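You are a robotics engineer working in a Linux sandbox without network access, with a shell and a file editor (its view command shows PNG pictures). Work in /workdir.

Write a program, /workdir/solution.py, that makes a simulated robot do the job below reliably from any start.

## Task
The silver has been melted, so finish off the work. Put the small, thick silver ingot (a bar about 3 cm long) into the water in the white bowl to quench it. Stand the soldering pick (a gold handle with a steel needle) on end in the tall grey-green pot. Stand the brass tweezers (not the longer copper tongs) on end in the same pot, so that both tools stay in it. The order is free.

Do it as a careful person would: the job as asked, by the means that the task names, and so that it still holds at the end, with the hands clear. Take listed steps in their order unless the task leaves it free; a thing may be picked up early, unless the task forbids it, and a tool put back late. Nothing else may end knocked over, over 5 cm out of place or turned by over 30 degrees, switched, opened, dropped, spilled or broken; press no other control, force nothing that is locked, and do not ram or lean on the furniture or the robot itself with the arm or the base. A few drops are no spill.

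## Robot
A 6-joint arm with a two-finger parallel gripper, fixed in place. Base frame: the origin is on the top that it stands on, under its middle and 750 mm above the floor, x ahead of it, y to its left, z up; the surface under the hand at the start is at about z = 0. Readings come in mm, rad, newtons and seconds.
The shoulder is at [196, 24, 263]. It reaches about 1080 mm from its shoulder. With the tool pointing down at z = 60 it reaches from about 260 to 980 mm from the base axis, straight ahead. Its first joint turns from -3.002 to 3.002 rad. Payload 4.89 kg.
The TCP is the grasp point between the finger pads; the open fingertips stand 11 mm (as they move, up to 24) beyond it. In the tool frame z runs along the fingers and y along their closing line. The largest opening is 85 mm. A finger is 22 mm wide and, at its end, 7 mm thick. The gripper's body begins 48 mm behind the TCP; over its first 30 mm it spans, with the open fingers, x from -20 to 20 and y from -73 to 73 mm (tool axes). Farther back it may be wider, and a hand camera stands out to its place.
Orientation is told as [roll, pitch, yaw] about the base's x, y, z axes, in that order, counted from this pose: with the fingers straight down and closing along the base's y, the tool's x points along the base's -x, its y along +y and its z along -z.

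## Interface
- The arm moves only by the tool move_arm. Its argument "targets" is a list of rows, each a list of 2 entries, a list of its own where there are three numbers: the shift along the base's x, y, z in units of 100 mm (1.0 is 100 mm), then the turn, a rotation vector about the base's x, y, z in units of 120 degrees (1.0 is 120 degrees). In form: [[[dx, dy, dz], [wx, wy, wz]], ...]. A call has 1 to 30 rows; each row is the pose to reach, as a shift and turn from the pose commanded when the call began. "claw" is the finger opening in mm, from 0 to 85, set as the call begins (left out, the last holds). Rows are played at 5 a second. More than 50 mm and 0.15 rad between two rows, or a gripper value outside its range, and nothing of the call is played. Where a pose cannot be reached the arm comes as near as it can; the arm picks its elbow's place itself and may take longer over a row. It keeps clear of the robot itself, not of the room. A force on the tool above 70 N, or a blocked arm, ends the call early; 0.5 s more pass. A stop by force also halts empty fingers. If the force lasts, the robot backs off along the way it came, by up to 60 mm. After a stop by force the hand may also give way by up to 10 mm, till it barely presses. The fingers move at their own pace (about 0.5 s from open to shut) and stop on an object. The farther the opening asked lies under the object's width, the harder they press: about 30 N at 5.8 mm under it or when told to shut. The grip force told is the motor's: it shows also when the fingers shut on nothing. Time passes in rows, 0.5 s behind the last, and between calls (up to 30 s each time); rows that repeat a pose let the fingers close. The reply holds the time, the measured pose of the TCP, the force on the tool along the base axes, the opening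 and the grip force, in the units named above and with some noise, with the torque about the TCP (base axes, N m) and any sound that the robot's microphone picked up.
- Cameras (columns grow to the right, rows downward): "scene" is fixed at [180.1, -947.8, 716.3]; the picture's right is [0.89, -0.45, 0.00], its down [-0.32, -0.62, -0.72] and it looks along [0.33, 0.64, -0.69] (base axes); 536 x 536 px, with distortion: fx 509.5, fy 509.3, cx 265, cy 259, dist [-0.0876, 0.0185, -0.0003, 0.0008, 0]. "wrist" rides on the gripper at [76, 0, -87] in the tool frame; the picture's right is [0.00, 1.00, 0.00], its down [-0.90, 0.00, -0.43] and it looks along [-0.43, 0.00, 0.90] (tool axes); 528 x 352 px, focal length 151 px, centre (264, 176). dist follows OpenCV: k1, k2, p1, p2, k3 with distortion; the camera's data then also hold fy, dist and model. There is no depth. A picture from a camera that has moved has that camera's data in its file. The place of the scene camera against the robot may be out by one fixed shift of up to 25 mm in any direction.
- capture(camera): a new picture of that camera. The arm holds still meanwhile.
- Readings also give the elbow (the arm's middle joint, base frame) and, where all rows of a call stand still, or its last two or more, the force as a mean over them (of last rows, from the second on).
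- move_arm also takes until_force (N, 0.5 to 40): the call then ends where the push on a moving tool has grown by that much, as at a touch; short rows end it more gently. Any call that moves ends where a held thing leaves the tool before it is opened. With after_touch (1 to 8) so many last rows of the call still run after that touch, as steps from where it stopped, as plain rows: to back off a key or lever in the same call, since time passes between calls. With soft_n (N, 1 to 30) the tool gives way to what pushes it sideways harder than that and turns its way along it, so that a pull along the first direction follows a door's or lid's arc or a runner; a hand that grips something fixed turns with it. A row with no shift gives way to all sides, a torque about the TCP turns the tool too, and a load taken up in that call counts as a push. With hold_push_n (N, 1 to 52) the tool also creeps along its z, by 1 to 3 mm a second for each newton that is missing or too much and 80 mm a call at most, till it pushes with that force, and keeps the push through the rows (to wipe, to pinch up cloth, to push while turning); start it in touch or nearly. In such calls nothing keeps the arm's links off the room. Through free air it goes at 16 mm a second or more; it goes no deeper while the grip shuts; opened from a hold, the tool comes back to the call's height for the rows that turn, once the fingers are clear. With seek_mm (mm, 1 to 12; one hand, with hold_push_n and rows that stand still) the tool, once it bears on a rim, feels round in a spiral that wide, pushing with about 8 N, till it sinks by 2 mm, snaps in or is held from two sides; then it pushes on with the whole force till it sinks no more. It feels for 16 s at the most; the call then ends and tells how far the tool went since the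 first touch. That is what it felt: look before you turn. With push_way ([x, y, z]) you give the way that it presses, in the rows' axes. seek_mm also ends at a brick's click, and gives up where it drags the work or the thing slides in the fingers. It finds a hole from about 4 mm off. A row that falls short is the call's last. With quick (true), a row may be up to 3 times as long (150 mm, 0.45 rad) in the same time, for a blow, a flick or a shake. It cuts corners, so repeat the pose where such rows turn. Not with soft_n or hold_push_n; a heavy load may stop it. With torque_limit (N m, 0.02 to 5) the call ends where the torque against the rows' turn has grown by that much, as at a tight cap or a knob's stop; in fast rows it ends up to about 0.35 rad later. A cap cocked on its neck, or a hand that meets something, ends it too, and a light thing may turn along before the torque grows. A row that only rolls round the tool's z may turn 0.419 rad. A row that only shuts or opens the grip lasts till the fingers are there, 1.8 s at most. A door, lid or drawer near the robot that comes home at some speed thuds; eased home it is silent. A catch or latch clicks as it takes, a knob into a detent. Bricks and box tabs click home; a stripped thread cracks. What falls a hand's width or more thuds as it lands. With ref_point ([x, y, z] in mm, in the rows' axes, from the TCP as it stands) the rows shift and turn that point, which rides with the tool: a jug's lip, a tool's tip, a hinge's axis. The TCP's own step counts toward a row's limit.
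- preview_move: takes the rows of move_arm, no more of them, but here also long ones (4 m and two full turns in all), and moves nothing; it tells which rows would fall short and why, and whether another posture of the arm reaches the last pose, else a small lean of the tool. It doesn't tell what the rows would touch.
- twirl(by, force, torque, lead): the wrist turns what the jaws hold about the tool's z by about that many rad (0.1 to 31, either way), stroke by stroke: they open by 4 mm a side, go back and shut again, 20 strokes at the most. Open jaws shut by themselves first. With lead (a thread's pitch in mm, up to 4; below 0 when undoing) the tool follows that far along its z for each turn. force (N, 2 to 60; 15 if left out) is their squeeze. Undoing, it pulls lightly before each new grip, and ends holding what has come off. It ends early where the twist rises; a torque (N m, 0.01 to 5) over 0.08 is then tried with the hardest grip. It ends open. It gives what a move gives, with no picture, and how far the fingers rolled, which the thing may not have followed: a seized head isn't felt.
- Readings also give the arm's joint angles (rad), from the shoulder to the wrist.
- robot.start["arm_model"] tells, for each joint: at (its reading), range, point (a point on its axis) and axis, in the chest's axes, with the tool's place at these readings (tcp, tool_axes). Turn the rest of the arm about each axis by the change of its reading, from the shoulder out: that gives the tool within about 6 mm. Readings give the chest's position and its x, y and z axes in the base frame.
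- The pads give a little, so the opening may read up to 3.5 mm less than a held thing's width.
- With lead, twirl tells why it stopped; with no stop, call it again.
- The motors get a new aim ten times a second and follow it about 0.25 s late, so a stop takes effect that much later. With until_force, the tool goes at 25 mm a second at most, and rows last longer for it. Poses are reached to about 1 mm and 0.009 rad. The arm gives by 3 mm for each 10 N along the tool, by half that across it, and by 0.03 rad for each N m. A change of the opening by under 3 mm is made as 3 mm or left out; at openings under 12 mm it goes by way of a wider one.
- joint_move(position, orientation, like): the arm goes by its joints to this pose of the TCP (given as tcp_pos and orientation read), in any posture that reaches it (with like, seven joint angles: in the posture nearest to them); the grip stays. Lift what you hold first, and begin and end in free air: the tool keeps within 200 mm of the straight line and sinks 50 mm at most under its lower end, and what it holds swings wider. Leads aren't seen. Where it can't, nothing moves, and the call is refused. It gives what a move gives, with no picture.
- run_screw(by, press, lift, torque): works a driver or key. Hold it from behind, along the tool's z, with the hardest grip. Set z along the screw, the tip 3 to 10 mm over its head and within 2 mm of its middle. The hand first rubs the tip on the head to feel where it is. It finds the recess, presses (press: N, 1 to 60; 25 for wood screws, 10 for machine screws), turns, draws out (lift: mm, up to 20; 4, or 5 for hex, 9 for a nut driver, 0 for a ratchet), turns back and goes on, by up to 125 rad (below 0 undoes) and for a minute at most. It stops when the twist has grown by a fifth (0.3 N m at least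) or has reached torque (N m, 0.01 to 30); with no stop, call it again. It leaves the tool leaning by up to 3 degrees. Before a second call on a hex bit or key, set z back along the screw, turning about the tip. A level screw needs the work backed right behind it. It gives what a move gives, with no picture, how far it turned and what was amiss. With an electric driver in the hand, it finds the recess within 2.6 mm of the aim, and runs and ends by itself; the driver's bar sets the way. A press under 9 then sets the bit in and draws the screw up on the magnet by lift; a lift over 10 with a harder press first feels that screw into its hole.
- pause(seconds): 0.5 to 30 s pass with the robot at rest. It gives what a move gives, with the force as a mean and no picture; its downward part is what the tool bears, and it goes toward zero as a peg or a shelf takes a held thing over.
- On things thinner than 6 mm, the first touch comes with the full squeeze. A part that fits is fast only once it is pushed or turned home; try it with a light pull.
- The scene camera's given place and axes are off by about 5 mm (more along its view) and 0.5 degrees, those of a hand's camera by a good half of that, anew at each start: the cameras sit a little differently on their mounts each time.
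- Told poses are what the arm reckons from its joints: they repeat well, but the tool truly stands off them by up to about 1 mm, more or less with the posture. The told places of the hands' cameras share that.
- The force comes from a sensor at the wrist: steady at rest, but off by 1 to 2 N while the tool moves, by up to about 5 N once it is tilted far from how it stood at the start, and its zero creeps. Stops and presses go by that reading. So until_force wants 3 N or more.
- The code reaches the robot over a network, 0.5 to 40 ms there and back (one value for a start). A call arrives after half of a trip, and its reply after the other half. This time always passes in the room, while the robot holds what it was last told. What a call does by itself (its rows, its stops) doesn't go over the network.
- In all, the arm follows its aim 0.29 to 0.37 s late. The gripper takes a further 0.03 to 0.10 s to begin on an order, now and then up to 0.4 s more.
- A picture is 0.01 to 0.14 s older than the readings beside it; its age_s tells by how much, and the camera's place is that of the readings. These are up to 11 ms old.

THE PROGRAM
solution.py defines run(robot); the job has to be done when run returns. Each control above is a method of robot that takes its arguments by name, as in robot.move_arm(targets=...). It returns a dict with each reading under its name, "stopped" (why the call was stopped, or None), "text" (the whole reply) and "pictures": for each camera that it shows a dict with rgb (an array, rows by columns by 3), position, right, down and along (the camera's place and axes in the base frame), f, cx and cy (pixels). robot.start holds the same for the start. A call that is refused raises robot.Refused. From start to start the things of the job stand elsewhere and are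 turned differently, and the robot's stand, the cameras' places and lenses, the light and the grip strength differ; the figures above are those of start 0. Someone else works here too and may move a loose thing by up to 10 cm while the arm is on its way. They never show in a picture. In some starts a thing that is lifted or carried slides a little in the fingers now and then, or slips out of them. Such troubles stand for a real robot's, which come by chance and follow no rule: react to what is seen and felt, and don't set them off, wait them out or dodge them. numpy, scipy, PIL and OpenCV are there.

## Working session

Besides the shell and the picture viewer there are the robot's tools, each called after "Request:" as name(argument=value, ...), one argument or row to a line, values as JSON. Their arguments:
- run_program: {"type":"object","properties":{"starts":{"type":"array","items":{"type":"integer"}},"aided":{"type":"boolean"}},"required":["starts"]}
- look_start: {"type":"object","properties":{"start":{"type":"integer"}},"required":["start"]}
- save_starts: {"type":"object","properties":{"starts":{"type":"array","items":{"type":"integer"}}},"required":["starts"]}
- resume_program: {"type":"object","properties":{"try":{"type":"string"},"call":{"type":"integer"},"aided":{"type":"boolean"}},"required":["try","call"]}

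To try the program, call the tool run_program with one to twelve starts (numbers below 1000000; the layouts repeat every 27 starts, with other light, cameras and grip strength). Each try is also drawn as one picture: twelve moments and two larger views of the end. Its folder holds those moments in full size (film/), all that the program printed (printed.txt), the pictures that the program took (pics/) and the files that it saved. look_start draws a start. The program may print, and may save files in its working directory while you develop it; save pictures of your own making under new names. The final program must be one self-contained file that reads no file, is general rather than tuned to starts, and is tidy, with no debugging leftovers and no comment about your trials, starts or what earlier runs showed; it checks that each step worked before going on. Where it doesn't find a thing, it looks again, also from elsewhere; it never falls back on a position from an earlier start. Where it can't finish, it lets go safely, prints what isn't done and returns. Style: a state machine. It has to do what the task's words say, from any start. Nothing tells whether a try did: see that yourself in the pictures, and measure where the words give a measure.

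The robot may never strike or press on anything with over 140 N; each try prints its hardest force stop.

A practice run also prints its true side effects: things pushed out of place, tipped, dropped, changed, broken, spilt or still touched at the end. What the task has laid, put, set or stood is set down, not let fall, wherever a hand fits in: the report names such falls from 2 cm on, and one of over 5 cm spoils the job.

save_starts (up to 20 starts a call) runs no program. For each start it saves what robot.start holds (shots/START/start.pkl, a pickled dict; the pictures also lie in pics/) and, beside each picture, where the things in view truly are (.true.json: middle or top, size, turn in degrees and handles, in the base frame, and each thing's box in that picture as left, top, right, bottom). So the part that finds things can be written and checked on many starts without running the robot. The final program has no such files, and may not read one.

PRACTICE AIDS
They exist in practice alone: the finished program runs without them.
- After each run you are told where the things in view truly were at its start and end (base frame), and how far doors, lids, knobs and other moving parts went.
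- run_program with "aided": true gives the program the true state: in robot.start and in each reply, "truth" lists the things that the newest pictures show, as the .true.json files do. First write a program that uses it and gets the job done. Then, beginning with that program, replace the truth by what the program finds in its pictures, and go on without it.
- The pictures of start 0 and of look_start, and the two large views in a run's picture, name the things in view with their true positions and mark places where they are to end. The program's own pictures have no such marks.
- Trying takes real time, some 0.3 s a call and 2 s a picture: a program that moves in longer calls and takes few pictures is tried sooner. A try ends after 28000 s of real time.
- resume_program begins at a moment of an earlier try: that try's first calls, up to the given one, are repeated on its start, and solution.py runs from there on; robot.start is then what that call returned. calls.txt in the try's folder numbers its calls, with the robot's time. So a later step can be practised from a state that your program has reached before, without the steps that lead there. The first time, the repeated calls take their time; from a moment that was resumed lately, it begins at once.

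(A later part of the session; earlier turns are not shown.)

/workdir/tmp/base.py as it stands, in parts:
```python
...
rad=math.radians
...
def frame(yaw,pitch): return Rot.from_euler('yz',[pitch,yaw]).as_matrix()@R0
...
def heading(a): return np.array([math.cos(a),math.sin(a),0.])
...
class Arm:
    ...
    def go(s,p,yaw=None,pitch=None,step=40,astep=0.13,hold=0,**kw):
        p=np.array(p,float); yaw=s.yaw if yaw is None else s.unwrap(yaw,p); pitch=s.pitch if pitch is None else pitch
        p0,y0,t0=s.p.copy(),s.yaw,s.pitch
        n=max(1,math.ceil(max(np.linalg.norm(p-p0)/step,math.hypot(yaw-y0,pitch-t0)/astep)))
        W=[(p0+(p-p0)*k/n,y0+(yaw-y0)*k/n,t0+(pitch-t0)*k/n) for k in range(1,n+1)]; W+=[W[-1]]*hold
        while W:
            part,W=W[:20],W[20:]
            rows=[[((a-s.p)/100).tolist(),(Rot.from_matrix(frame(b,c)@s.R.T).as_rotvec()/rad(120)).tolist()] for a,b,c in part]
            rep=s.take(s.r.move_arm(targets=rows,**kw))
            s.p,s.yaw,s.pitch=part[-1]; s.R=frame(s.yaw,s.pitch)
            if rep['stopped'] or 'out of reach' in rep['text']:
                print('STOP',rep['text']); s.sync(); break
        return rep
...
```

View /workdir/tmp/a.png

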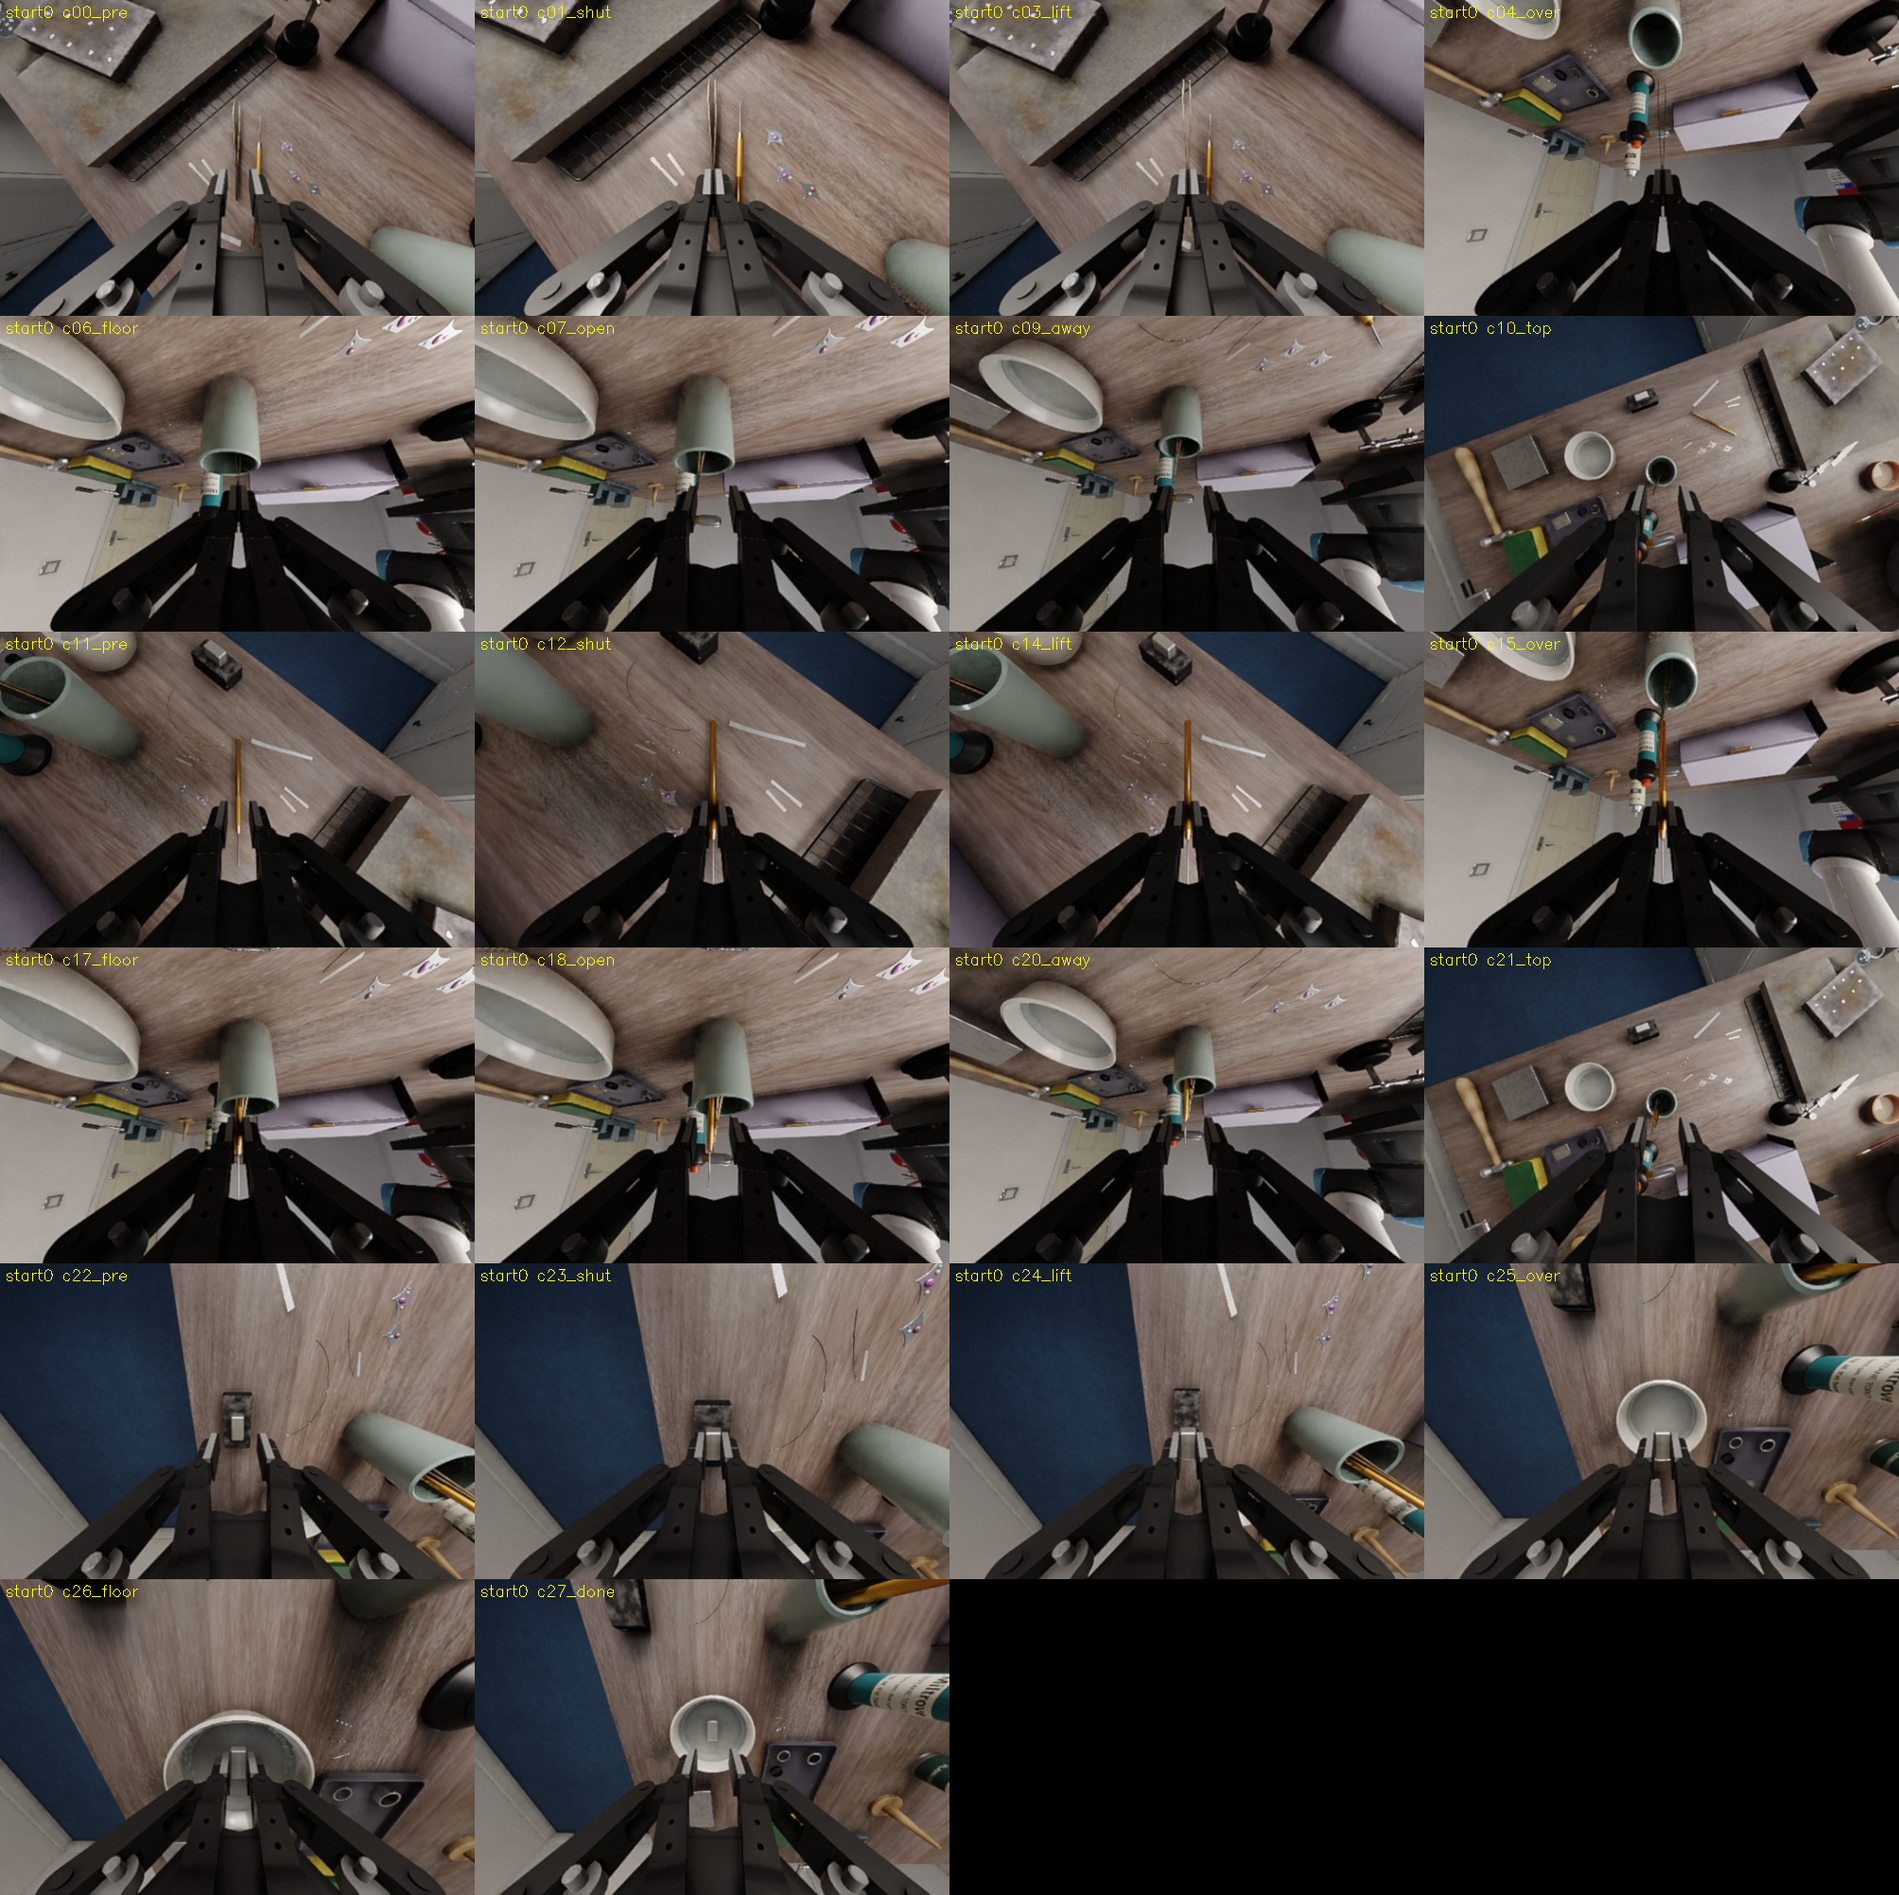

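View /workdir/runs/004_start0/film.png

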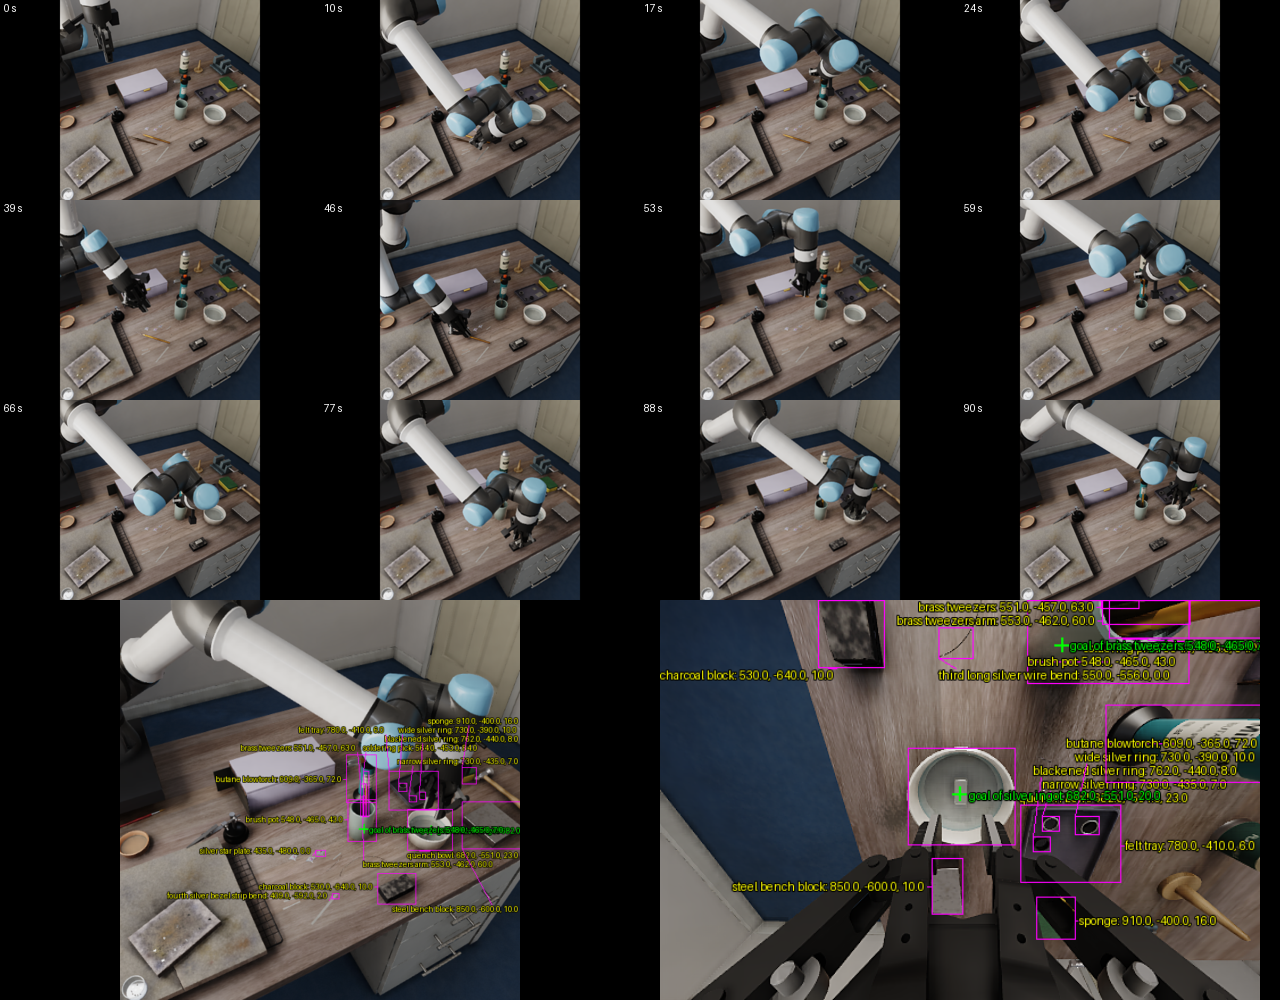

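```bash
cd /workdir; cat tmp/base.py > solution.py; cat >> solution.py <<'E'
rng=np.random.default_rng(int(time.time()*1000)%100000)
NAMES=['silver ingot','quench bowl','soldering pick','brush pot','brass tweezers']
last={}
def snap(a,tag,cam='wrist'):
    rep=a.snap(cam,tag)
    for t in rep['truth']:
        n=t['name']
        if n in NAMES or n=='charcoal block':
            cur=(t['centre'],t.get('yaw'),t.get('tilt'))
            if n in last and (np.linalg.norm(np.subtract(cur[0],last[n][0]))>1.9):
                loc=a.mR.T@(np.array(cur[0])-a.mp)
                print(f"  {tag} t={a.rep['t']} op={a.rep['opening']} {n}: {cur} inhand {np.round(loc)}")
            last[n]=cur
    return rep
def C(a,n): return np.array(a.truth[n]['centre'],float)
def look(a,xy,h,yaw,tag,pitch=rad(25.5),**kw):
    R=frame(yaw,pitch); a.go(np.array([xy[0],xy[1],h])-R@np.array([76,0,-87.]),yaw,pitch,**kw); return snap(a,tag)
def tool(a,name,sgn,back,reach,off):
    for attempt in range(3):
        A=rad(35)
        a.go([a.p[0],a.p[1],max(a.p[2],210)])
        for k in range(4):
            t=a.truth[name]; c=C(a,name); d=heading(rad(t['yaw']))*sgn
            g=c-d*back; yaw=math.atan2(d[1],d[0])+math.pi
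            R=frame(yaw,A); corner=np.array([-11.,0,24.])
            p=np.array([g[0],g[1],0])-R@corner
            if k==0:
                a.go([p[0],p[1],210],yaw,A,claw=20)
                look(a,c+rng.normal(0,10,3),230,yaw+rng.normal(0,.05),'near')
            a.go(p+[0,0,40],yaw,A); snap(a,'pre')
            if np.linalg.norm(C(a,name)-c)<3: break
        a.go(p+[0,0,8])
        a.go(p+[0,0,-5],step=2,until_force=4)
        a.go(a.p+[0,0,1.0],hold=1)
        a.go(a.p,claw=0,hold=4); snap(a,'shut'); print(name,'shut',a.rep['opening'],a.rep['gripper_force'],a.rep['tcp_pos'])
        low=a.mR.T@(np.array([g[0],g[1],c[2]])+d*reach-a.mp)
        a.go(a.p+[0,0,30],step=10); snap(a,'lift')
        a.go([a.p[0],a.p[1],200]); snap(a,'up')
        if a.rep['opening']<1: print('LOST',a.rep['text'][-200:]); look(a,c,300,a.yaw,'lost'); snap(a,'lost','scene'); continue
        for k in range(3):
            pot=C(a,'brush pot'); lam=rad(12)
            torch=np.array([a.x0+95,-365,0]); v=torch-pot; az=math.atan2(v[1],v[0]); az=min(az,rad(75))
            yaw=az; pitch=A-math.pi/2+lam; R=frame(yaw,pitch); h=heading(az); ax=UP*math.cos(lam)+h*math.sin(lam)
            foot=np.array([pot[0],pot[1],4])-h*8+np.cross(UP,h)*off
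            a.go(foot+ax*125-R@low,yaw,pitch); snap(a,'over')
            if np.linalg.norm(C(a,'brush pot')-pot)<3: break
        if a.rep['opening']<1: print('LOST',a.rep['text'][-200:]); look(a,(c+pot)/2,330,a.yaw,'lost'); snap(a,'lost','scene'); continue
        a.go(foot+ax*95-R@low,step=20); snap(a,'mouth')
        a.go(foot+ax*25-R@low,step=10,until_force=4)
        if not a.rep['stopped']: a.go(foot-ax*25-R@low,step=3,until_force=3.5)
        print('low end',np.round(a.mp+a.mR@low),a.rep['opening']); snap(a,'floor')
        a.go(a.p+ax*1.0,hold=1)
        a.go(a.p,claw=30,hold=5)
        a.go(a.p-a.R[:,2]*60,step=20); snap(a,'away')
        a.go([a.p[0],a.p[1],230],pitch=rad(25))
        look(a,pot-h*20,310,yaw,'top'); look(a,pot+np.cross(UP,h)*70,310,yaw,'side')
        return
def run(robot):
    a=Arm(robot); a.x0=C(a,'silver ingot')[0]
    for n in NAMES: last[n]=(a.truth[n]['centre'],0,0)
    a.go(a.p,claw=0)
    mid=np.mean([C(a,n) for n in NAMES],axis=0)
    y=rng.uniform(-2.5,0.5)
    for k,o in enumerate([(-110,0),(0,90),(110,0),(0,-90)]):
        look(a,mid[:2]+o,350,y,'survey',claw=85 if k==0 else 85)
    snap(a,'survey','scene')
    for attempt in range(3):
        ing=C(a,'silver ingot')
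        look(a,ing+rng.normal(0,12,3),260,rng.uniform(-1.5,0),'ing')
        for k in range(3):
            ing=C(a,'silver ingot'); yaw=rad(a.truth['silver ingot']['yaw'])
            a.go([ing[0],ing[1],120],yaw,0,claw=24); a.go([ing[0],ing[1],ing[2]+55]); snap(a,'ipre')
            if np.linalg.norm(C(a,'silver ingot')-ing)<3: break
        a.go(ing+[0,0,20.5],step=15); a.go(a.p,claw=0,hold=4); snap(a,'ishut')
        a.go([ing[0],ing[1],120],step=20); snap(a,'ilift')
        for k in range(3):
            bowl=C(a,'quench bowl')
            a.go([bowl[0],bowl[1],120]); snap(a,'iover')
            if np.linalg.norm(C(a,'quench bowl')-bowl)<3: break
        if a.rep['opening']<1: print('LOST',a.rep['text'][-200:]); a.go(a.p+[0,0,80]); look(a,(ing+bowl)/2,300,a.yaw,'lost'); snap(a,'lost','scene'); continue
        a.go([bowl[0],bowl[1],50],step=15)
        a.go([bowl[0],bowl[1],20],step=2,until_force=3.5); snap(a,'ifloor')
        a.go(a.p+[0,0,1],hold=1); a.go(a.p,claw=26,hold=3)
        a.go([bowl[0],bowl[1],110],step=15); snap(a,'idone'); a.go(a.p+[0,0,90]); look(a,bowl,280,a.yaw,'bowl')
        break
    tool(a,'brass tweezers',1,50,117,8)
    tool(a,'soldering pick',-1,22,105,-10)
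    snap(a,'end','scene')
E
sed -i "s/print('STOP',rep\['text'\]); s.sync()/print('STOP',rep['text'].split('\\\\n')[-1][:90] if 'as was asked' not in rep['text'] else '',end=' '); s.sync()/" solution.py; grep -n STOP solution.py; cp solution.py tmp/aided1.py
```

```text
37:                print('STOP',rep['text'].split('\n')[-1][:90] if 'as was asked' not in rep['text'] else '',end=' '); s.sync(); break
```

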